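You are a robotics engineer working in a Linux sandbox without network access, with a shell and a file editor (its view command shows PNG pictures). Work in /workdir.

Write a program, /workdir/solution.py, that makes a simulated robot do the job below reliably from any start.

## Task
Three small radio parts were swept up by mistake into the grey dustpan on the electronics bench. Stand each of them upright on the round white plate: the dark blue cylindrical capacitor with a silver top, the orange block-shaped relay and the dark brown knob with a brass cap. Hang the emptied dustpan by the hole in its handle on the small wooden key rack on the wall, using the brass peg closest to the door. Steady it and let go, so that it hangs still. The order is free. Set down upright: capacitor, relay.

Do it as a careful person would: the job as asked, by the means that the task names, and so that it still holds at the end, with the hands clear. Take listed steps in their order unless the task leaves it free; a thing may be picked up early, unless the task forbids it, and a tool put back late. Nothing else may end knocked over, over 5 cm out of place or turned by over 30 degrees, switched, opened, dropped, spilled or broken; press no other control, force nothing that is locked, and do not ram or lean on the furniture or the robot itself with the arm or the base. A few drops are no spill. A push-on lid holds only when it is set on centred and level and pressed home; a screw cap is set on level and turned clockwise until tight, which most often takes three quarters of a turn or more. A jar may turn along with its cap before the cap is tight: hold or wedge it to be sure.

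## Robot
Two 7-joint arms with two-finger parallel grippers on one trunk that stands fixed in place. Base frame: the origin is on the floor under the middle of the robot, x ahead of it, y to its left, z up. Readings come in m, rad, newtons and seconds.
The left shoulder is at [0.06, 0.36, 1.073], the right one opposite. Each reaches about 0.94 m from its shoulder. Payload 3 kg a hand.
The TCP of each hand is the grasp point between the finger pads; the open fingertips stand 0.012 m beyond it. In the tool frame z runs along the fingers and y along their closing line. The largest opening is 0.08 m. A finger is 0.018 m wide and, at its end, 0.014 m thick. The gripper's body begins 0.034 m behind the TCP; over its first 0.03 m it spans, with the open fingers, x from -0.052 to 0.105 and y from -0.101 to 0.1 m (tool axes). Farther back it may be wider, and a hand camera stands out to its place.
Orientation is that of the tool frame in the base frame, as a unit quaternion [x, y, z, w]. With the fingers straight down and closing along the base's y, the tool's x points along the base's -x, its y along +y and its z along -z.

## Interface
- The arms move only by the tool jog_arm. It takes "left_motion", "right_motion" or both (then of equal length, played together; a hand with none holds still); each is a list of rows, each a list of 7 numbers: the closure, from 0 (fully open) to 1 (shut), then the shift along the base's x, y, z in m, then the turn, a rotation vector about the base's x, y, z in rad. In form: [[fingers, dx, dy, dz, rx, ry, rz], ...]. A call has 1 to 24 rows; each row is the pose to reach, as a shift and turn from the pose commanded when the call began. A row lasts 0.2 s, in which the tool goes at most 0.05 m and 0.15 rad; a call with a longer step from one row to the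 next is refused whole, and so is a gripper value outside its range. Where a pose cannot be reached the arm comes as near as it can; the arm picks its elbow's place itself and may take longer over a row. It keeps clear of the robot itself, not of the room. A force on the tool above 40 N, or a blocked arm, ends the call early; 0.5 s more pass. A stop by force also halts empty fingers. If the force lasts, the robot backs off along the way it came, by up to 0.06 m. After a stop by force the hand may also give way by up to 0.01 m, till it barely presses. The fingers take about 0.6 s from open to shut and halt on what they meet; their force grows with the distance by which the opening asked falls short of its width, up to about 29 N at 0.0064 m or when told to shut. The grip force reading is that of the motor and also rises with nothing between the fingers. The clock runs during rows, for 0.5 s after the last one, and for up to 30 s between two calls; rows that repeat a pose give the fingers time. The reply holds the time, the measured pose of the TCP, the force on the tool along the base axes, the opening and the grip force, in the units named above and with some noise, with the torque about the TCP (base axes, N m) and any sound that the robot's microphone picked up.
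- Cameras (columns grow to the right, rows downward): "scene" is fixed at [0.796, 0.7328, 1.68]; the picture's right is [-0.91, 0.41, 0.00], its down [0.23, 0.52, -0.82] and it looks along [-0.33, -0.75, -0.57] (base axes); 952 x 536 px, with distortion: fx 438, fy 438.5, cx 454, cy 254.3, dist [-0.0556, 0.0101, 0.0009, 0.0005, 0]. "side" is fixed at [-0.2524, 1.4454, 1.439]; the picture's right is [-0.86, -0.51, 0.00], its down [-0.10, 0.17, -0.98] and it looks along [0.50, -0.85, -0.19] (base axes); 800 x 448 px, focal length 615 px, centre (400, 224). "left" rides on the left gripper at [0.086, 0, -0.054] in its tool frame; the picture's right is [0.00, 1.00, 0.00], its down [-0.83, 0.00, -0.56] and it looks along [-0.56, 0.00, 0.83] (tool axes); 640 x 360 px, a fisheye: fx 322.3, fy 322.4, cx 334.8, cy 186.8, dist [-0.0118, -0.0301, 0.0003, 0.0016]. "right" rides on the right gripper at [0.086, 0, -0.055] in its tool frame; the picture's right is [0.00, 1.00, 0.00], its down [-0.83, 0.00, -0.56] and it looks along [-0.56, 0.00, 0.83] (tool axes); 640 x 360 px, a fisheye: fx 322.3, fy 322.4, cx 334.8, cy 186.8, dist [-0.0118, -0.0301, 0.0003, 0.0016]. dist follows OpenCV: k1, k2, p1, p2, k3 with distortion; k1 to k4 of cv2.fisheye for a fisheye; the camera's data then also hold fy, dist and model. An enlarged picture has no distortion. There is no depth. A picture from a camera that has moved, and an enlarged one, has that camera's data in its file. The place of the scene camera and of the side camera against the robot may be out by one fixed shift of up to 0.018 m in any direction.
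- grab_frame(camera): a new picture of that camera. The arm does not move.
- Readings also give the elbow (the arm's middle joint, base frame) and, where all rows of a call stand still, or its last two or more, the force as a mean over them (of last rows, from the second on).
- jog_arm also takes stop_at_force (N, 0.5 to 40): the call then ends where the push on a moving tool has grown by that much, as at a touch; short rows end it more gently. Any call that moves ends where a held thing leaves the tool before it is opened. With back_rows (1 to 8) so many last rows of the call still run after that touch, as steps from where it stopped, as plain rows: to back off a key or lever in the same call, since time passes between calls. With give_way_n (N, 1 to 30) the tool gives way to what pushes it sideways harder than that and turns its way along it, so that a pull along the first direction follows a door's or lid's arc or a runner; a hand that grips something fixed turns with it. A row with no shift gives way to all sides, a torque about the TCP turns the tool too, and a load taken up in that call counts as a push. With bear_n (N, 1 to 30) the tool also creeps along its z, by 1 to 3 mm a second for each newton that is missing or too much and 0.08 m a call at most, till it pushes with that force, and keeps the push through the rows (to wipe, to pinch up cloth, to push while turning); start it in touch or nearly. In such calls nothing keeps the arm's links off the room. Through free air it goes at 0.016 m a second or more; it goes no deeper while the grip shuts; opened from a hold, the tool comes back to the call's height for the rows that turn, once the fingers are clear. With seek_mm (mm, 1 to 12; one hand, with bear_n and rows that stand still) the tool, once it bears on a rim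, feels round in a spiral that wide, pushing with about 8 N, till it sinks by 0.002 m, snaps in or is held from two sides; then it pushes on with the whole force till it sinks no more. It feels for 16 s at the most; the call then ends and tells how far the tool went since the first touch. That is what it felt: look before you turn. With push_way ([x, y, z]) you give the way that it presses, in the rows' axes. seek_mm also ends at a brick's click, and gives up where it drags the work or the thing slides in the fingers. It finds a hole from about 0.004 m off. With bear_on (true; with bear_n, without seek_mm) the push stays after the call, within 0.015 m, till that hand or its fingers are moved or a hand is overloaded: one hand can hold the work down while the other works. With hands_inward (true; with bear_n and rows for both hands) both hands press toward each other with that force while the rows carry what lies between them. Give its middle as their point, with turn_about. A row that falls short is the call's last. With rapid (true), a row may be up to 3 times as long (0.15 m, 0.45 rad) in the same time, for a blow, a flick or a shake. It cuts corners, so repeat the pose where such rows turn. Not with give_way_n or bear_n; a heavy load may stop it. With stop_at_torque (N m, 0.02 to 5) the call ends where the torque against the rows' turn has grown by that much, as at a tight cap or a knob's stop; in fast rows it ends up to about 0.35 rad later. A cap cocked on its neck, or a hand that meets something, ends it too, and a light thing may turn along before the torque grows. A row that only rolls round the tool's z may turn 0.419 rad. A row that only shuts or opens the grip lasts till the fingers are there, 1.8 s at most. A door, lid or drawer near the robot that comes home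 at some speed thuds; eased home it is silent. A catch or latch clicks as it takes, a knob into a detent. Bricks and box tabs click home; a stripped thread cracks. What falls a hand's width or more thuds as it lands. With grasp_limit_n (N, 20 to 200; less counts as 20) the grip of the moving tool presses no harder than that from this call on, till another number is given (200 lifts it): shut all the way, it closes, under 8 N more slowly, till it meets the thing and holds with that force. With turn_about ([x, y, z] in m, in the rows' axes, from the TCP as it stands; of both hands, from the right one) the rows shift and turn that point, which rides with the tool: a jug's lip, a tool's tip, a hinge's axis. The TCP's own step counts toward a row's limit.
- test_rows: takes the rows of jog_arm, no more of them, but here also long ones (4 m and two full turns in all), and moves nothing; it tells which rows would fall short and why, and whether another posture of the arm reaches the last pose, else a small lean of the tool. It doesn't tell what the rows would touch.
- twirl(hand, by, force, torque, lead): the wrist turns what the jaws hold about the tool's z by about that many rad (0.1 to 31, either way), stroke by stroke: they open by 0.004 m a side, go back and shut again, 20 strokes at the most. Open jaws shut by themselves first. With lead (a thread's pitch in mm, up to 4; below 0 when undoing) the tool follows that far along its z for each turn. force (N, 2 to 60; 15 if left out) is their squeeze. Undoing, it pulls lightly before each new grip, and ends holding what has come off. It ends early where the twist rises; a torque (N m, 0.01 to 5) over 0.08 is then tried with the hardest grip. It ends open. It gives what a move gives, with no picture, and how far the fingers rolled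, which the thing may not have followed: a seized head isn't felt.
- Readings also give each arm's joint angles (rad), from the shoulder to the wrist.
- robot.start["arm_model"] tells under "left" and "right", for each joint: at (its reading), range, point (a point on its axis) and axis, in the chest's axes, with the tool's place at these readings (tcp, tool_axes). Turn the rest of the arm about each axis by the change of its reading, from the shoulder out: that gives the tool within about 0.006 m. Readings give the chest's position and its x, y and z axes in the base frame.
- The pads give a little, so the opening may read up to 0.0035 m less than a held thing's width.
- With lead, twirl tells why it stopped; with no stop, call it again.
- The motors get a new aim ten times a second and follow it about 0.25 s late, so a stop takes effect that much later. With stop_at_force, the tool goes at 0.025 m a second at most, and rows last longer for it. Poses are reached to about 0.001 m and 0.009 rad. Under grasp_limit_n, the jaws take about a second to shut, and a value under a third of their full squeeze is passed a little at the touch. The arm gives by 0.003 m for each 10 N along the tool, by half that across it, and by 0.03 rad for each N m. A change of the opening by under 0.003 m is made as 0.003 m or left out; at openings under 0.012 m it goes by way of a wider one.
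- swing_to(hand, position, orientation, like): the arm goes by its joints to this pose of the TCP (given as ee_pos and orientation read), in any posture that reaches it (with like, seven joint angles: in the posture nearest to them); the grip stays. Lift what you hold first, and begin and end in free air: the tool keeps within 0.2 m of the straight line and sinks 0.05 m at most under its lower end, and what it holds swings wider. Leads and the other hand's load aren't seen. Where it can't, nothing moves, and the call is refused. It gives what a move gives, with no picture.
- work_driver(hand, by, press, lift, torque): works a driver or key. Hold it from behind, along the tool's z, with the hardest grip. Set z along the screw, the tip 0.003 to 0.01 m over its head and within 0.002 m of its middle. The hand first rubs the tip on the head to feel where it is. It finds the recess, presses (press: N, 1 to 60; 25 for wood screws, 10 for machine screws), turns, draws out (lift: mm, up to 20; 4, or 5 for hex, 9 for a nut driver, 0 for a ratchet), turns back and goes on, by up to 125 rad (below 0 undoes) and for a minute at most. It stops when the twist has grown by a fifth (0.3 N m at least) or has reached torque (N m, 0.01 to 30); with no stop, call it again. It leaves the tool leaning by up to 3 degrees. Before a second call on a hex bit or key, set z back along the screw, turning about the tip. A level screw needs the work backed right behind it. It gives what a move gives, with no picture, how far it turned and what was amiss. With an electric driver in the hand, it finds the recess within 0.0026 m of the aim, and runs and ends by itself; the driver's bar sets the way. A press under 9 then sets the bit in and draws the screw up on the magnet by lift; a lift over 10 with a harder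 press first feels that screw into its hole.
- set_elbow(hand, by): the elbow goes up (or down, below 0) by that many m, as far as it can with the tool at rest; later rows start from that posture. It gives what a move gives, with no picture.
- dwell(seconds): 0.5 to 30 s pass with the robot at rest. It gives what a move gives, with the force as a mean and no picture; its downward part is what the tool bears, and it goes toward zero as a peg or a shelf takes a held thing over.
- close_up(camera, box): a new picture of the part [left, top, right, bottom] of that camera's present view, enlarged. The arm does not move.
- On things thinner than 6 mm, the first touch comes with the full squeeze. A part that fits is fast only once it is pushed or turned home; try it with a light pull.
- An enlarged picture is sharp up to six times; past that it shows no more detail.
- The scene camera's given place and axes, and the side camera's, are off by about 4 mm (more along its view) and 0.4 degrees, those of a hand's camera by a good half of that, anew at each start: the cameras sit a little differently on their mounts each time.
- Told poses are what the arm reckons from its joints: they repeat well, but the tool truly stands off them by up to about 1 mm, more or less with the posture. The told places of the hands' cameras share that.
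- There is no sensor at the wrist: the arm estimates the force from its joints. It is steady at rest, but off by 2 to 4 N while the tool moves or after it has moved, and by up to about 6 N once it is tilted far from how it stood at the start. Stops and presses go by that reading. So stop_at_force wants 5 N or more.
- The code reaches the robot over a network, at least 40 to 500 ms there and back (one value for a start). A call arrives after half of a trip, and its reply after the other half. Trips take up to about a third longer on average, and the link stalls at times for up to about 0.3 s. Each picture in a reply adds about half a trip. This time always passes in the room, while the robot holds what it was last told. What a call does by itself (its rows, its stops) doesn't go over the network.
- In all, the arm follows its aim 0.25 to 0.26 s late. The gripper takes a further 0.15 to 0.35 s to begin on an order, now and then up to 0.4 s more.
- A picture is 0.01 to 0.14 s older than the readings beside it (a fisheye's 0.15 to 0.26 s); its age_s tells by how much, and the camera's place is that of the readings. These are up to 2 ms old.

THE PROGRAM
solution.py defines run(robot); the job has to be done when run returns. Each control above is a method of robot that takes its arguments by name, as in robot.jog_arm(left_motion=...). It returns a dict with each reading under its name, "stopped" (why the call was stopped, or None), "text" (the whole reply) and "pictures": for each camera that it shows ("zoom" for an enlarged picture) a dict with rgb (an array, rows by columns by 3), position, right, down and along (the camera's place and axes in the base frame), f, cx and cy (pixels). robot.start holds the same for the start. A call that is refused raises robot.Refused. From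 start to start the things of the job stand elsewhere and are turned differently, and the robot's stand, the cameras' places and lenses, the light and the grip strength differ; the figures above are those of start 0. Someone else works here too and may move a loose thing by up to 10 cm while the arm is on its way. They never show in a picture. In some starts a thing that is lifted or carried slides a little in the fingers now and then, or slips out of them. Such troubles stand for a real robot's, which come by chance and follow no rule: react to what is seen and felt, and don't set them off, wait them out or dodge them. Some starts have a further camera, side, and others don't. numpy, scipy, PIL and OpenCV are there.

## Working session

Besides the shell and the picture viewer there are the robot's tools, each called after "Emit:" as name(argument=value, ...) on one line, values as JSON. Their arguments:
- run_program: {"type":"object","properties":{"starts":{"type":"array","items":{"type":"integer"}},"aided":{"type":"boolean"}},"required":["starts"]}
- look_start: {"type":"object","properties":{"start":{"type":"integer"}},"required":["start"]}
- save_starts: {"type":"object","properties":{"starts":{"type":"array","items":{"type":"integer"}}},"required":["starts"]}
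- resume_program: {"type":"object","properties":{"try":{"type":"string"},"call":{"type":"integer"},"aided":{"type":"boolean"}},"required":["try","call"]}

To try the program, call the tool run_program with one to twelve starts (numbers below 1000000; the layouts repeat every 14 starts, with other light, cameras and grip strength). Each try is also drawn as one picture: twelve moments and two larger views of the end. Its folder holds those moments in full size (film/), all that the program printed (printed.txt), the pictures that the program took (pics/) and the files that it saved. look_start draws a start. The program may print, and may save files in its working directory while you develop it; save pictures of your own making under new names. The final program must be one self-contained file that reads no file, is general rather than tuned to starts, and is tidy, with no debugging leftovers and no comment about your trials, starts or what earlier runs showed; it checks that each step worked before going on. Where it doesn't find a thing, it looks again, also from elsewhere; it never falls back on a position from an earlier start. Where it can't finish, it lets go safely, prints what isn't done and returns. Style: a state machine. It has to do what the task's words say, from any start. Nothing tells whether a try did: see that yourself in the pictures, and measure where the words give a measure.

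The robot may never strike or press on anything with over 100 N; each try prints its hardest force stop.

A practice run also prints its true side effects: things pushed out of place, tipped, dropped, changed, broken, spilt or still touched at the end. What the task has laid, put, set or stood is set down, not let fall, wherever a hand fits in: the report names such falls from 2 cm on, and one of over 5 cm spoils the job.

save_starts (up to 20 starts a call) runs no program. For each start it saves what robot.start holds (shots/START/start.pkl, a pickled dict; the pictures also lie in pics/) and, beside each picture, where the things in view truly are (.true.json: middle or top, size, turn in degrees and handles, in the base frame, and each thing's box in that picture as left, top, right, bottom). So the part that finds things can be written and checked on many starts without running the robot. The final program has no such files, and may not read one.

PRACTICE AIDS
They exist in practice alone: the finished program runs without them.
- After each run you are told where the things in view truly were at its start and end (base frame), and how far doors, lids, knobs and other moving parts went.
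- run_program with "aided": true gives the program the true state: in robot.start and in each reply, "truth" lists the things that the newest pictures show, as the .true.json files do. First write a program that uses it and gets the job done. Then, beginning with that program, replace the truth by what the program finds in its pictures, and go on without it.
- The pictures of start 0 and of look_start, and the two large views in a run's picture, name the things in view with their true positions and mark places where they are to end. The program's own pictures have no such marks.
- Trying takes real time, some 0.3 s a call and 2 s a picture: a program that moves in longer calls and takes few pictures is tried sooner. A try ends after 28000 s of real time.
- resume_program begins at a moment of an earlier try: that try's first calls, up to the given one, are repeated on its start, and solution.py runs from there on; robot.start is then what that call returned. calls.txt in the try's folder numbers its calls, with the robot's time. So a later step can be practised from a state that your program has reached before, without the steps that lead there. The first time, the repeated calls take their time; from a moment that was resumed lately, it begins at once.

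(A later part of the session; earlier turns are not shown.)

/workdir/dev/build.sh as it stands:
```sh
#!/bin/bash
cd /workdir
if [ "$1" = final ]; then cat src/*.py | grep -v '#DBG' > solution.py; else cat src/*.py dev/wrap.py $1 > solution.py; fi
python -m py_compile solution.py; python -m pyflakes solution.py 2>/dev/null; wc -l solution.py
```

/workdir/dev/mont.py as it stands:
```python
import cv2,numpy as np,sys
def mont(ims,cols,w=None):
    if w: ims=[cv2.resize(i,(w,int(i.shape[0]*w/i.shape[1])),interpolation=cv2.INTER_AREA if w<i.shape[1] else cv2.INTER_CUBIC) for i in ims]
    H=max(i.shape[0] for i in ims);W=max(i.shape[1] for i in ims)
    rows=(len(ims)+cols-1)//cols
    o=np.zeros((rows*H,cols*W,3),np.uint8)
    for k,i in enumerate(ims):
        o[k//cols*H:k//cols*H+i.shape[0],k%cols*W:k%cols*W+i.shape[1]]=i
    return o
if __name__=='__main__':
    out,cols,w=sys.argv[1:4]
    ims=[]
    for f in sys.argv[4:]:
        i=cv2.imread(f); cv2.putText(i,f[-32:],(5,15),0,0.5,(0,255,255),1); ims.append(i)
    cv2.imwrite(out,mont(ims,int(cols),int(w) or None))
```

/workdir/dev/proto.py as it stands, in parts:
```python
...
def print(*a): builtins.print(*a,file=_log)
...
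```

Emit:
run_program(starts=[48,49,50,51,52,53,54,55,56,57,58,88])

```text
start 48: the program ran to its end; ended at 944 s after 401 calls; force stops 0; side effects: capacitor tipped; picture: runs/024_start48/film.png
truly, at the start (base frame, m): capacitor middle [0.551, 0.226, 0.876], turned 135.0 degrees; side plate middle [0.687, 0.011, 0.87], turned -48.0 degrees; relay middle [0.635, 0.31, 0.876], turned 135.0 degrees; spare knob middle [0.58, 0.283, 0.872], turned 135.0 degrees; dustpan middle [0.553, 0.228, 0.892], turned 45.0 degrees; right key peg top [0.71, -0.3, 1.333], turned -135.0 degrees
truly, at the end (base frame, m): capacitor middle [0.74, 0.013, 0.876], turned 134.0 degrees; side plate middle [0.685, 0.014, 0.87], turned -44.0 degrees; relay middle [0.711, -0.008, 0.877], turned 134.0 degrees; spare knob middle [0.67, -0.024, 0.874], turned 162.0 degrees; dustpan middle [0.705, -0.294, 1.17], turned 132.0 degrees; right key peg top [0.71, -0.3, 1.333], turned -135.0 degrees; supply switch middle [0.798, 0.241, 0.893], turned to -0.0 degrees (shut 0.0, open 50.0); test fan rotor middle [0.862, 0.199, 1.041], turned to -0.0 degrees (shut 0.0, open 360.0); supply voltage dial middle [0.851, 0.288, 0.915], turned to 0.0 degrees (shut 0.0, open 120.0)
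truly, parts that move: test fan rotor turns from 0 (shut) to 360 (open) degrees: -0 at the start, -0 to -0 on the way, -0 at the end; supply switch turns from 0 (shut) to 50 (open) degrees: -0 at the start, -0 to -0 on the way, -0 at the end; supply voltage dial turns from 0 (shut) to 120 (open) degrees: 0 at the start, 0 to 0 on the way, 0 at the end; oscilloscope switch turns from 0 (shut) to 50 (open) degrees: -0 at the start, -0 to -0 on the way, -0 at the end; oscilloscope gain dial turns from 0 (shut) to 120 (open) degrees: 0 at the start, 0 to 0 on the way, 0 at the end; oscilloscope source dial turns from 0 (shut) to 90 (open) degrees: 0 at the start, 0 to 0 on the way, 0 at the end; electronics bench right cable door turns from 0 (shut) to 100 (open) degrees: 0 at the start, 0 to 0 on the way, 0 at the end
pick: the fingers met something beside the capacitor
Not done: the capacitor doesn't stand on the plate

start 49: the program ran to its end; ended at 316 s after 128 calls; force stops 0; side effects: none; picture: runs/024_start49/film.png
truly, at the start (base frame, m): capacitor middle [0.445, 0.262, 0.876], turned 135.0 degrees; side plate middle [0.576, 0.028, 0.87], turned -45.0 degrees; relay middle [0.529, 0.345, 0.876], turned 135.0 degrees; spare knob middle [0.474, 0.318, 0.872], turned 135.0 degrees; dustpan middle [0.447, 0.263, 0.892], turned 45.0 degrees; right key peg top [0.604, -0.264, 1.333], turned -135.0 degrees
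truly, at the end (base frame, m): capacitor middle [0.611, 0.018, 0.879], turned 135.0 degrees; side plate middle [0.573, 0.031, 0.87], turned -45.0 degrees; relay middle [0.542, 0.06, 0.877], turned 135.0 degrees; spare knob middle [0.553, -0.006, 0.874], turned 158.0 degrees; dustpan middle [0.599, -0.258, 1.17], turned 133.0 degrees; right key peg top [0.604, -0.264, 1.333], turned -135.0 degrees; supply switch middle [0.692, 0.276, 0.893], turned to -0.0 degrees (shut 0.0, open 50.0); test fan rotor middle [0.756, 0.234, 1.041], turned to -0.0 degrees (shut 0.0, open 360.0); supply voltage dial middle [0.745, 0.323, 0.915], turned to 0.0 degrees (shut 0.0, open 120.0)
truly, parts that move: test fan rotor turns from 0 (shut) to 360 (open) degrees: -0 at the start, -0 to -0 on the way, -0 at the end; supply switch turns from 0 (shut) to 50 (open) degrees: -0 at the start, -0 to -0 on the way, -0 at the end; supply voltage dial turns from 0 (shut) to 120 (open) degrees: 0 at the start, 0 to 0 on the way, 0 at the end; oscilloscope switch turns from 0 (shut) to 50 (open) degrees: -0 at the start, -0 to -0 on the way, -0 at the end; oscilloscope gain dial turns from 0 (shut) to 120 (open) degrees: 0 at the start, 0 to 0 on the way, 0 at the end; oscilloscope source dial turns from 0 (shut) to 90 (open) degrees: 0 at the start, 0 to 0 on the way, 0 at the end
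Done.

start 50: the program ran to its end; ended at 337 s after 139 calls; force stops 0; side effects: none; picture: runs/024_start50/film.png
truly, at the start (base frame, m): capacitor middle [0.516, 0.262, 0.876], turned 135.0 degrees; side plate middle [0.683, 0.018, 0.87], turned 157.0 degrees; relay middle [0.6, 0.345, 0.876], turned 135.0 degrees; spare knob middle [0.544, 0.318, 0.872], turned 135.0 degrees; dustpan middle [0.518, 0.263, 0.892], turned 45.0 degrees; right key peg top [0.675, -0.264, 1.333], turned -135.0 degrees
truly, at the end (base frame, m): capacitor middle [0.719, 0.006, 0.879], turned 136.0 degrees; side plate middle [0.683, 0.019, 0.87], turned 157.0 degrees; relay middle [0.652, 0.044, 0.877], turned 135.0 degrees; spare knob middle [0.662, -0.02, 0.874], turned -171.0 degrees; dustpan middle [0.67, -0.258, 1.17], turned 132.0 degrees; right key peg top [0.675, -0.264, 1.333], turned -135.0 degrees; supply switch middle [0.763, 0.276, 0.893], turned to -0.0 degrees (shut 0.0, open 50.0); test fan rotor middle [0.826, 0.234, 1.041], turned to -0.0 degrees (shut 0.0, open 360.0); supply voltage dial middle [0.815, 0.323, 0.915], turned to 0.0 degrees (shut 0.0, open 120.0)
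truly, parts that move: test fan rotor turns from 0 (shut) to 360 (open) degrees: -0 at the start, -0 to -0 on the way, -0 at the end; supply switch turns from 0 (shut) to 50 (open) degrees: -0 at the start, -0 to -0 on the way, -0 at the end; supply voltage dial turns from 0 (shut) to 120 (open) degrees: 0 at the start, 0 to 0 on the way, 0 at the end; oscilloscope switch turns from 0 (shut) to 50 (open) degrees: -0 at the start, -0 to -0 on the way, -0 at the end; oscilloscope gain dial turns from 0 (shut) to 120 (open) degrees: 0 at the start, 0 to 0 on the way, 0 at the end; oscilloscope source dial turns from 0 (shut) to 90 (open) degrees: 0 at the start, 0 to 0 on the way, 0 at the end
Done.

start 51: the program ran to its end; ended at 280 s after 140 calls; force stops 0; side effects: none; picture: runs/024_start51/film.png
truly, at the start (base frame, m): capacitor middle [0.481, 0.297, 0.876], turned 135.0 degrees; side plate middle [0.634, 0.062, 0.87], turned -141.0 degrees; relay middle [0.565, 0.381, 0.876], turned 135.0 degrees; spare knob middle [0.509, 0.354, 0.872], turned 135.0 degrees; dustpan middle [0.482, 0.299, 0.892], turned 45.0 degrees; right key peg top [0.639, -0.229, 1.333], turned -135.0 degrees
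truly, at the end (base frame, m): capacitor middle [0.671, 0.05, 0.879], turned 136.0 degrees; side plate middle [0.633, 0.063, 0.87], turned -141.0 degrees; relay middle [0.604, 0.09, 0.877], turned 135.0 degrees; spare knob middle [0.612, 0.025, 0.874], turned 159.0 degrees; dustpan middle [0.633, -0.223, 1.17], turned 135.0 degrees; right key peg top [0.639, -0.229, 1.333], turned -135.0 degrees; supply switch middle [0.728, 0.312, 0.893], turned to -0.0 degrees (shut 0.0, open 50.0); test fan rotor middle [0.791, 0.27, 1.041], turned to -0.0 degrees (shut 0.0, open 360.0); supply voltage dial middle [0.78, 0.358, 0.915], turned to 0.0 degrees (shut 0.0, open 120.0)
truly, parts that move: test fan rotor turns from 0 (shut) to 360 (open) degrees: -0 at the start, -0 to -0 on the way, -0 at the end; supply switch turns from 0 (shut) to 50 (open) degrees: -0 at the start, -0 to -0 on the way, -0 at the end; supply voltage dial turns from 0 (shut) to 120 (open) degrees: 0 at the start, 0 to 0 on the way, 0 at the end; oscilloscope switch turns from 0 (shut) to 50 (open) degrees: -0 at the start, -0 to -0 on the way, -0 at the end; oscilloscope gain dial turns from 0 (shut) to 120 (open) degrees: 0 at the start, 0 to 0 on the way, 0 at the end; oscilloscope source dial turns from 0 (shut) to 90 (open) degrees: 0 at the start, 0 to 0 on the way, 0 at the end
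pick_pan: the right hand was stopped: stopped in row 8 (right hand): the held thing left the tool; the commanded pose is now the measured one
Done.

start 52: the program ran to its end; ended at 264 s after 122 calls; force stops 0; side effects: none; picture: runs/024_start52/film.png
truly, at the start (base frame, m): capacitor middle [0.445, 0.262, 0.876], turned 135.0 degrees; side plate middle [0.626, 0.006, 0.87], turned -27.0 degrees; relay middle [0.529, 0.345, 0.876], turned 135.0 degrees; spare knob middle [0.474, 0.318, 0.872], turned 135.0 degrees; dustpan middle [0.447, 0.263, 0.892], turned 45.0 degrees; right key peg top [0.604, -0.264, 1.333], turned -135.0 degrees
truly, at the end (base frame, m): capacitor middle [0.663, -0.003, 0.879], turned 136.0 degrees; side plate middle [0.624, 0.008, 0.87], turned -27.0 degrees; relay middle [0.597, 0.037, 0.877], turned 135.0 degrees; spare knob middle [0.604, -0.027, 0.874], turned 98.0 degrees; dustpan middle [0.597, -0.258, 1.17], turned 135.0 degrees; right key peg top [0.604, -0.264, 1.333], turned -135.0 degrees; supply switch middle [0.692, 0.277, 0.893], turned to -0.0 degrees (shut 0.0, open 50.0); test fan rotor middle [0.756, 0.234, 1.041], turned to -0.0 degrees (shut 0.0, open 360.0); supply voltage dial middle [0.745, 0.323, 0.915], turned to 0.0 degrees (shut 0.0, open 120.0)
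truly, parts that move: test fan rotor turns from 0 (shut) to 360 (open) degrees: -0 at the start, -0 to -0 on the way, -0 at the end; supply switch turns from 0 (shut) to 50 (open) degrees: -0 at the start, -0 to -0 on the way, -0 at the end; supply voltage dial turns from 0 (shut) to 120 (open) degrees: 0 at the start, 0 to 0 on the way, 0 at the end; oscilloscope switch turns from 0 (shut) to 50 (open) degrees: -0 at the start, -0 to -0 on the way, -0 at the end; oscilloscope gain dial turns from 0 (shut) to 120 (open) degrees: 0 at the start, 0 to 0 on the way, 0 at the end; oscilloscope source dial turns from 0 (shut) to 90 (open) degrees: 0 at the start, 0 to 0 on the way, 0 at the end
Done.

start 53: the program ran to its end; ended at 340 s after 150 calls; force stops 0; side effects: none; picture: runs/024_start53/film.png
truly, at the start (base frame, m): capacitor middle [0.445, 0.262, 0.876], turned 135.0 degrees; side plate middle [0.578, 0.05, 0.87], turned -133.0 degrees; relay middle [0.529, 0.345, 0.876], turned 135.0 degrees; spare knob middle [0.474, 0.318, 0.872], turned 135.0 degrees; dustpan middle [0.447, 0.263, 0.892], turned 45.0 degrees; right key peg top [0.604, -0.264, 1.333], turned -135.0 degrees
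truly, at the end (base frame, m): capacitor middle [0.616, 0.042, 0.879], turned 129.0 degrees; side plate middle [0.576, 0.051, 0.87], turned -133.0 degrees; relay middle [0.549, 0.08, 0.877], turned 135.0 degrees; spare knob middle [0.558, 0.016, 0.874], turned 159.0 degrees; dustpan middle [0.599, -0.257, 1.17], turned 132.0 degrees; right key peg top [0.604, -0.264, 1.333], turned -135.0 degrees; supply switch middle [0.692, 0.276, 0.893], turned to -0.0 degrees (shut 0.0, open 50.0); test fan rotor middle [0.756, 0.234, 1.041], turned to -0.0 degrees (shut 0.0, open 360.0); supply voltage dial middle [0.745, 0.323, 0.915], turned to 0.0 degrees (shut 0.0, open 120.0)
truly, parts that move: test fan rotor turns from 0 (shut) to 360 (open) degrees: -0 at the start, -0 to -0 on the way, -0 at the end; supply switch turns from 0 (shut) to 50 (open) degrees: -0 at the start, -0 to -0 on the way, -0 at the end; supply voltage dial turns from 0 (shut) to 120 (open) degrees: 0 at the start, 0 to 0 on the way, 0 at the end; oscilloscope switch turns from 0 (shut) to 50 (open) degrees: -0 at the start, -0 to -0 on the way, -0 at the end; oscilloscope gain dial turns from 0 (shut) to 120 (open) degrees: 0 at the start, 0 to 0 on the way, 0 at the end; oscilloscope source dial turns from 0 (shut) to 90 (open) degrees: 0 at the start, 0 to 0 on the way, 0 at the end; electronics bench right cable door turns from 0 (shut) to 100 (open) degrees: 0 at the start, 0 to 0 on the way, 0 at the end
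pick: the fingers missed the capacitor
Done.

start 54: the program ran to its end; ended at 278 s after 116 calls; force stops 0; side effects: none; picture: runs/024_start54/film.png
truly, at the start (base frame, m): capacitor middle [0.445, 0.332, 0.876], turned 135.0 degrees; side plate middle [0.598, 0.134, 0.87], turned -40.0 degrees; relay middle [0.529, 0.416, 0.876], turned 135.0 degrees; spare knob middle [0.474, 0.389, 0.872], turned 135.0 degrees; dustpan middle [0.447, 0.334, 0.892], turned 45.0 degrees; right key peg top [0.604, -0.194, 1.333], turned -135.0 degrees
truly, at the end (base frame, m): capacitor middle [0.637, 0.122, 0.879], turned 136.0 degrees; side plate middle [0.597, 0.134, 0.87], turned -40.0 degrees; relay middle [0.569, 0.161, 0.877], turned 135.0 degrees; spare knob middle [0.579, 0.097, 0.874], turned 159.0 degrees; dustpan middle [0.599, -0.187, 1.17], turned 132.0 degrees; right key peg top [0.604, -0.194, 1.333], turned -135.0 degrees; supply switch middle [0.692, 0.347, 0.893], turned to -0.0 degrees (shut 0.0, open 50.0); test fan rotor middle [0.756, 0.305, 1.041], turned to -0.0 degrees (shut 0.0, open 360.0); supply voltage dial middle [0.745, 0.394, 0.915], turned to 0.0 degrees (shut 0.0, open 120.0)
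truly, parts that move: test fan rotor turns from 0 (shut) to 360 (open) degrees: -0 at the start, -0 to -0 on the way, -0 at the end; supply switch turns from 0 (shut) to 50 (open) degrees: -0 at the start, -0 to -0 on the way, -0 at the end; supply voltage dial turns from 0 (shut) to 120 (open) degrees: 0 at the start, 0 to 0 on the way, 0 at the end; oscilloscope switch turns from 0 (shut) to 50 (open) degrees: -0 at the start, -0 to -0 on the way, -0 at the end; oscilloscope gain dial turns from 0 (shut) to 120 (open) degrees: 0 at the start, 0 to 0 on the way, 0 at the end; oscilloscope source dial turns from 0 (shut) to 90 (open) degrees: 0 at the start, 0 to 0 on the way, 0 at the end
Done.

start 55: the program ran to its end; ended at 294 s after 136 calls; force stops 0; side effects: none; picture: runs/024_start55/film.png
truly, at the start (base frame, m): capacitor middle [0.516, 0.332, 0.876], turned 135.0 degrees; side plate middle [0.675, 0.129, 0.87], turned 130.0 degrees; relay middle [0.6, 0.416, 0.876], turned 135.0 degrees; spare knob middle [0.544, 0.389, 0.872], turned 135.0 degrees; dustpan middle [0.518, 0.334, 0.892], turned 45.0 degrees; right key peg top [0.675, -0.194, 1.333], turned -135.0 degrees
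truly, at the end (base frame, m): capacitor middle [0.709, 0.119, 0.879], turned 137.0 degrees; side plate middle [0.673, 0.13, 0.87], turned 129.0 degrees; relay middle [0.645, 0.158, 0.877], turned 135.0 degrees; spare knob middle [0.654, 0.093, 0.874], turned 159.0 degrees; dustpan middle [0.67, -0.188, 1.17], turned 132.0 degrees; right key peg top [0.675, -0.194, 1.333], turned -135.0 degrees; supply switch middle [0.763, 0.347, 0.893], turned to -0.0 degrees (shut 0.0, open 50.0); test fan rotor middle [0.826, 0.305, 1.041], turned to -0.0 degrees (shut 0.0, open 360.0); supply voltage dial middle [0.815, 0.394, 0.915], turned to 0.0 degrees (shut 0.0, open 120.0)
truly, parts that move: test fan rotor turns from 0 (shut) to 360 (open) degrees: -0 at the start, -0 to -0 on the way, -0 at the end; supply switch turns from 0 (shut) to 50 (open) degrees: -0 at the start, -0 to -0 on the way, -0 at the end; supply voltage dial turns from 0 (shut) to 120 (open) degrees: 0 at the start, 0 to 0 on the way, 0 at the end; oscilloscope switch turns from 0 (shut) to 50 (open) degrees: -0 at the start, -0 to -0 on the way, -0 at the end; oscilloscope gain dial turns from 0 (shut) to 120 (open) degrees: 0 at the start, 0 to 0 on the way, 0 at the end; oscilloscope source dial turns from 0 (shut) to 90 (open) degrees: 0 at the start, 0 to 0 on the way, 0 at the end
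pick: the left hand was stopped: stopped in row 5 (left hand): the held thing left the tool; the commanded pose is now the measured one
Done.

start 56: the program ran to its end; ended at 262 s after 119 calls; force stops 0; side effects: none; picture: runs/024_start56/film.png
truly, at the start (base frame, m): capacitor middle [0.516, 0.262, 0.876], turned 135.0 degrees; side plate middle [0.668, 0.025, 0.87], turned 37.0 degrees; relay middle [0.6, 0.345, 0.876], turned 135.0 degrees; spare knob middle [0.544, 0.318, 0.872], turned 135.0 degrees; dustpan middle [0.518, 0.263, 0.892], turned 45.0 degrees; right key peg top [0.675, -0.264, 1.333], turned -135.0 degrees
truly, at the end (base frame, m): capacitor middle [0.705, 0.015, 0.879], turned 135.0 degrees; side plate middle [0.667, 0.026, 0.87], turned 37.0 degrees; relay middle [0.639, 0.055, 0.877], turned 135.0 degrees; spare knob middle [0.646, -0.01, 0.874], turned 158.0 degrees; dustpan middle [0.67, -0.258, 1.17], turned 131.0 degrees; right key peg top [0.675, -0.264, 1.333], turned -135.0 degrees; supply switch middle [0.763, 0.277, 0.893], turned to -0.0 degrees (shut 0.0, open 50.0); test fan rotor middle [0.826, 0.234, 1.041], turned to -0.0 degrees (shut 0.0, open 360.0); supply voltage dial middle [0.815, 0.323, 0.915], turned to 0.0 degrees (shut 0.0, open 120.0)
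truly, parts that move: test fan rotor turns from 0 (shut) to 360 (open) degrees: -0 at the start, -0 to -0 on the way, -0 at the end; supply switch turns from 0 (shut) to 50 (open) degrees: -0 at the start, -0 to -0 on the way, -0 at the end; supply voltage dial turns from 0 (shut) to 120 (open) degrees: 0 at the start, 0 to 0 on the way, 0 at the end; oscilloscope switch turns from 0 (shut) to 50 (open) degrees: -0 at the start, -0 to -0 on the way, -0 at the end; oscilloscope gain dial turns from 0 (shut) to 120 (open) degrees: 0 at the start, 0 to 0 on the way, 0 at the end; oscilloscope source dial turns from 0 (shut) to 90 (open) degrees: 0 at the start, 0 to 0 on the way, 0 at the end
Done.

start 57: the program ran to its end; ended at 290 s after 124 calls; force stops 0; side effects: none; picture: runs/024_start57/film.png
truly, at the start (base frame, m): capacitor middle [0.481, 0.297, 0.876], turned 135.0 degrees; side plate middle [0.617, 0.074, 0.87], turned -141.0 degrees; relay middle [0.565, 0.381, 0.876], turned 135.0 degrees; spare knob middle [0.509, 0.354, 0.872], turned 135.0 degrees; dustpan middle [0.482, 0.299, 0.892], turned 45.0 degrees; right key peg top [0.639, -0.229, 1.333], turned -135.0 degrees
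truly, at the end (base frame, m): capacitor middle [0.653, 0.061, 0.879], turned 136.0 degrees; side plate middle [0.614, 0.076, 0.87], turned -141.0 degrees; relay middle [0.636, 0.118, 0.877], turned 133.0 degrees; spare knob middle [0.595, 0.037, 0.874], turned 158.0 degrees; dustpan middle [0.634, -0.223, 1.17], turned 133.0 degrees; right key peg top [0.639, -0.229, 1.333], turned -135.0 degrees; supply switch middle [0.728, 0.312, 0.893], turned to -0.0 degrees (shut 0.0, open 50.0); test fan rotor middle [0.791, 0.27, 1.041], turned to -0.0 degrees (shut 0.0, open 360.0); supply voltage dial middle [0.78, 0.358, 0.915], turned to 0.0 degrees (shut 0.0, open 120.0)
truly, parts that move: test fan rotor turns from 0 (shut) to 360 (open) degrees: -0 at the start, -0 to -0 on the way, -0 at the end; supply switch turns from 0 (shut) to 50 (open) degrees: -0 at the start, -0 to -0 on the way, -0 at the end; supply voltage dial turns from 0 (shut) to 120 (open) degrees: 0 at the start, 0 to 0 on the way, 0 at the end; oscilloscope switch turns from 0 (shut) to 50 (open) degrees: -0 at the start, -0 to -0 on the way, -0 at the end; oscilloscope gain dial turns from 0 (shut) to 120 (open) degrees: 0 at the start, 0 to 0 on the way, 0 at the end; oscilloscope source dial turns from 0 (shut) to 90 (open) degrees: 0 at the start, 0 to 0 on the way, 0 at the end
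Done.

start 58: the program ran to its end; ended at 281 s after 136 calls; force stops 0; side effects: none; picture: runs/024_start58/film.png
truly, at the start (base frame, m): capacitor middle [0.516, 0.262, 0.876], turned 135.0 degrees; side plate middle [0.682, 0.01, 0.87], turned -139.0 degrees; relay middle [0.6, 0.345, 0.876], turned 135.0 degrees; spare knob middle [0.544, 0.318, 0.872], turned 135.0 degrees; dustpan middle [0.518, 0.263, 0.892], turned 45.0 degrees; right key peg top [0.675, -0.264, 1.333], turned -135.0 degrees
truly, at the end (base frame, m): capacitor middle [0.723, -0.002, 0.879], turned 156.0 degrees; side plate middle [0.682, 0.01, 0.87], turned -139.0 degrees; relay middle [0.655, 0.037, 0.877], turned 134.0 degrees; spare knob middle [0.664, -0.028, 0.874], turned -109.0 degrees; dustpan middle [0.67, -0.258, 1.17], turned 132.0 degrees; right key peg top [0.675, -0.264, 1.333], turned -135.0 degrees; supply switch middle [0.763, 0.276, 0.893], turned to -0.0 degrees (shut 0.0, open 50.0); test fan rotor middle [0.826, 0.234, 1.041], turned to -0.0 degrees (shut 0.0, open 360.0); supply voltage dial middle [0.815, 0.323, 0.915], turned to 0.0 degrees (shut 0.0, open 120.0)
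truly, parts that move: test fan rotor turns from 0 (shut) to 360 (open) degrees: -0 at the start, -0 to -0 on the way, -0 at the end; supply switch turns from 0 (shut) to 50 (open) degrees: -0 at the start, -0 to -0 on the way, -0 at the end; supply voltage dial turns from 0 (shut) to 120 (open) degrees: 0 at the start, 0 to 0 on the way, 0 at the end; oscilloscope switch turns from 0 (shut) to 50 (open) degrees: -0 at the start, -0 to -0 on the way, -0 at the end; oscilloscope gain dial turns from 0 (shut) to 120 (open) degrees: 0 at the start, 0 to 0 on the way, 0 at the end; oscilloscope source dial turns from 0 (shut) to 90 (open) degrees: 0 at the start, 0 to 0 on the way, 0 at the end; electronics bench right cable door turns from 0 (shut) to 100 (open) degrees: 0 at the start, 0 to 0 on the way, 0 at the end
pick: the fingers missed the knob
Done.

start 88: the program ran to its end; ended at 312 s after 126 calls; force stops 0; side effects: none; picture: runs/024_start88/film.png
truly, at the start (base frame, m): capacitor middle [0.55, -0.08, 0.876], turned 90.0 degrees; side plate middle [0.499, -0.339, 0.87], turned -99.0 degrees; relay middle [0.669, -0.08, 0.876], turned 90.0 degrees; spare knob middle [0.61, -0.06, 0.872], turned 90.0 degrees; dustpan middle [0.552, -0.08, 0.892], turned 0.0 degrees; right key peg top [0.29, -0.564, 1.333], turned -180.0 degrees
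truly, at the end (base frame, m): capacitor middle [0.51, -0.299, 0.879], turned 90.0 degrees; side plate middle [0.498, -0.34, 0.87], turned -100.0 degrees; relay middle [0.479, -0.372, 0.877], turned 30.0 degrees; spare knob middle [0.465, -0.317, 0.874], turned 113.0 degrees; dustpan middle [0.29, -0.556, 1.17], turned 89.0 degrees; right key peg top [0.29, -0.564, 1.333], turned -180.0 degrees; supply switch middle [0.735, -0.244, 0.893], turned to -0.0 degrees (shut 0.0, open 50.0); test fan rotor middle [0.75, -0.318, 1.041], turned to -0.0 degrees (shut 0.0, open 360.0); supply voltage dial middle [0.805, -0.248, 0.915], turned to 0.0 degrees (shut 0.0, open 120.0)
truly, parts that move: test fan rotor turns from 0 (shut) to 360 (open) degrees: -0 at the start, -0 to -0 on the way, -0 at the end; supply switch turns from 0 (shut) to 50 (open) degrees: -0 at the start, -0 to -0 on the way, -0 at the end; supply voltage dial turns from 0 (shut) to 120 (open) degrees: 0 at the start, 0 to 0 on the way, 0 at the end; oscilloscope switch turns from 0 (shut) to 50 (open) degrees: -0 at the start, -0 to -0 on the way, -0 at the end; oscilloscope gain dial turns from 0 (shut) to 120 (open) degrees: 0 at the start, 0 to 0 on the way, 0 at the end; oscilloscope source dial turns from 0 (shut) to 90 (open) degrees: 0 at the start, 0 to 0 on the way, 0 at the end
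Done.
```

```bash
cd /workdir && cp solution.py dev/backup/solution_run024.py && dev/build.sh
```

```text
1734 solution.py
```

View /workdir/runs/024_start48/film.png

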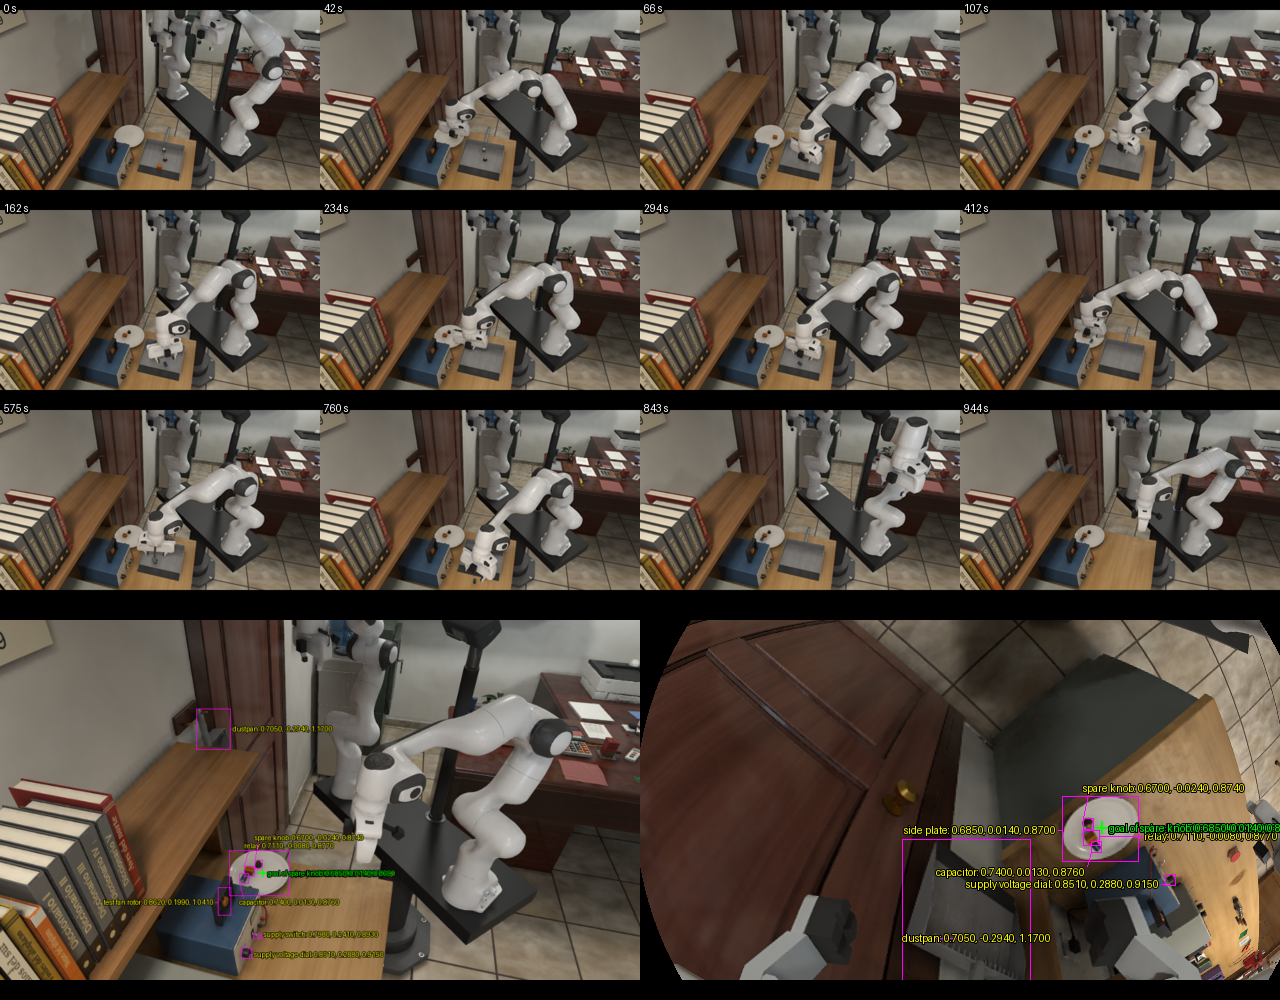

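Emit:
run_program(starts=[48,57], aided=true)

```text
start 48: the program ran to its end; ended at 258 s after 118 calls; force stops 0; side effects: none; picture: runs/025_start48/film.png
truly, at the start (base frame, m): capacitor middle [0.551, 0.226, 0.876], turned 135.0 degrees; side plate middle [0.687, 0.011, 0.87], turned -48.0 degrees; relay middle [0.635, 0.31, 0.876], turned 135.0 degrees; spare knob middle [0.58, 0.283, 0.872], turned 135.0 degrees; dustpan middle [0.553, 0.228, 0.892], turned 45.0 degrees; right key peg top [0.71, -0.3, 1.333], turned -135.0 degrees
truly, at the end (base frame, m): capacitor middle [0.727, 0.0, 0.879], turned 157.0 degrees; side plate middle [0.687, 0.012, 0.87], turned -48.0 degrees; relay middle [0.659, 0.039, 0.877], turned 166.0 degrees; spare knob middle [0.667, -0.024, 0.874], turned 158.0 degrees; dustpan middle [0.705, -0.294, 1.17], turned 132.0 degrees; right key peg top [0.71, -0.3, 1.333], turned -135.0 degrees; supply switch middle [0.798, 0.241, 0.893], turned to -0.0 degrees (shut 0.0, open 50.0); test fan rotor middle [0.862, 0.199, 1.041], turned to -0.0 degrees (shut 0.0, open 360.0); supply voltage dial middle [0.851, 0.288, 0.915], turned to 0.0 degrees (shut 0.0, open 120.0)
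truly, parts that move: test fan rotor turns from 0 (shut) to 360 (open) degrees: -0 at the start, -0 to -0 on the way, -0 at the end; supply switch turns from 0 (shut) to 50 (open) degrees: -0 at the start, -0 to -0 on the way, -0 at the end; supply voltage dial turns from 0 (shut) to 120 (open) degrees: 0 at the start, 0 to 0 on the way, 0 at the end; oscilloscope switch turns from 0 (shut) to 50 (open) degrees: -0 at the start, -0 to -0 on the way, -0 at the end; oscilloscope gain dial turns from 0 (shut) to 120 (open) degrees: 0 at the start, 0 to 0 on the way, 0 at the end; oscilloscope source dial turns from 0 (shut) to 90 (open) degrees: 0 at the start, 0 to 0 on the way, 0 at the end
Done.

start 57: the program ran to its end; ended at 276 s after 117 calls; force stops 0; side effects: none; picture: runs/025_start57/film.png
truly, at the start (base frame, m): capacitor middle [0.481, 0.297, 0.876], turned 135.0 degrees; side plate middle [0.617, 0.074, 0.87], turned -141.0 degrees; relay middle [0.565, 0.381, 0.876], turned 135.0 degrees; spare knob middle [0.509, 0.354, 0.872], turned 135.0 degrees; dustpan middle [0.482, 0.299, 0.892], turned 45.0 degrees; right key peg top [0.639, -0.229, 1.333], turned -135.0 degrees
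truly, at the end (base frame, m): capacitor middle [0.654, 0.061, 0.879], turned 136.0 degrees; side plate middle [0.615, 0.075, 0.87], turned -141.0 degrees; relay middle [0.586, 0.102, 0.877], turned 135.0 degrees; spare knob middle [0.595, 0.037, 0.874], turned 158.0 degrees; dustpan middle [0.634, -0.223, 1.17], turned 134.0 degrees; right key peg top [0.639, -0.229, 1.333], turned -135.0 degrees; supply switch middle [0.728, 0.312, 0.893], turned to -0.0 degrees (shut 0.0, open 50.0); test fan rotor middle [0.791, 0.27, 1.041], turned to -0.0 degrees (shut 0.0, open 360.0); supply voltage dial middle [0.78, 0.358, 0.915], turned to 0.0 degrees (shut 0.0, open 120.0)
truly, parts that move: test fan rotor turns from 0 (shut) to 360 (open) degrees: -0 at the start, -0 to -0 on the way, -0 at the end; supply switch turns from 0 (shut) to 50 (open) degrees: -0 at the start, -0 to -0 on the way, -0 at the end; supply voltage dial turns from 0 (shut) to 120 (open) degrees: 0 at the start, 0 to 0 on the way, 0 at the end; oscilloscope switch turns from 0 (shut) to 50 (open) degrees: -0 at the start, -0 to -0 on the way, -0 at the end; oscilloscope gain dial turns from 0 (shut) to 120 (open) degrees: 0 at the start, 0 to 0 on the way, 0 at the end; oscilloscope source dial turns from 0 (shut) to 90 (open) degrees: 0 at the start, 0 to 0 on the way, 0 at the end
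Done.
```

```bash
cd /workdir && ls runs/024_start48/pics | grep png | head -30 | tr '\n' ' '; python - <<'E'
import sys,glob,cv2; sys.path.insert(0,'dev')
from mont import mont
F=sorted(glob.glob('runs/024_start48/pics/*_left.png'))[4:10]
ims=[]
for f in F:
    i=cv2.imread(f); cv2.putText(i,f.split('/')[-1],(5,22),0,0.7,(0,255,255),2); ims.append(i)
cv2.imwrite('view/fail48.png',mont(ims,3,520))
E
cat runs/01[5-9]*/log.txt runs/02*/log.txt | grep "   touch" | python -c "
import sys,numpy as np
z=np.array([float(l.split('[')[1].split(']')[0].split()[2]) for l in sys.stdin]); print(len(z),np.sort(z)[:5],np.sort(z)[-15:])"
```

```text
000_left.png 000_right.png 000_scene.png 000_side.png 004_left.png 005_left.png 008_left.png 010_zoom.png 014_zoom.png 022_left.png 033_zoom.png 035_zoom.png 039_zoom.png 047_left.png 057_zoom.png 060_zoom.png 064_zoom.png 072_left.png 081_zoom.png 085_zoom.png 103_zoom.png 106_zoom.png 109_zoom.png 126_zoom.png 130_zoom.png 137_left.png 146_zoom.png 150_zoom.png 166_zoom.png 169_zoom.png 215 [-3.751 -3.666 -3.621 -3.369 -3.3  ] [ 2.1    2.3    2.516  2.7    3.327  3.527  3.7    3.827  4.     4.036
  4.1    4.4    4.9    6.089 10.941]
```

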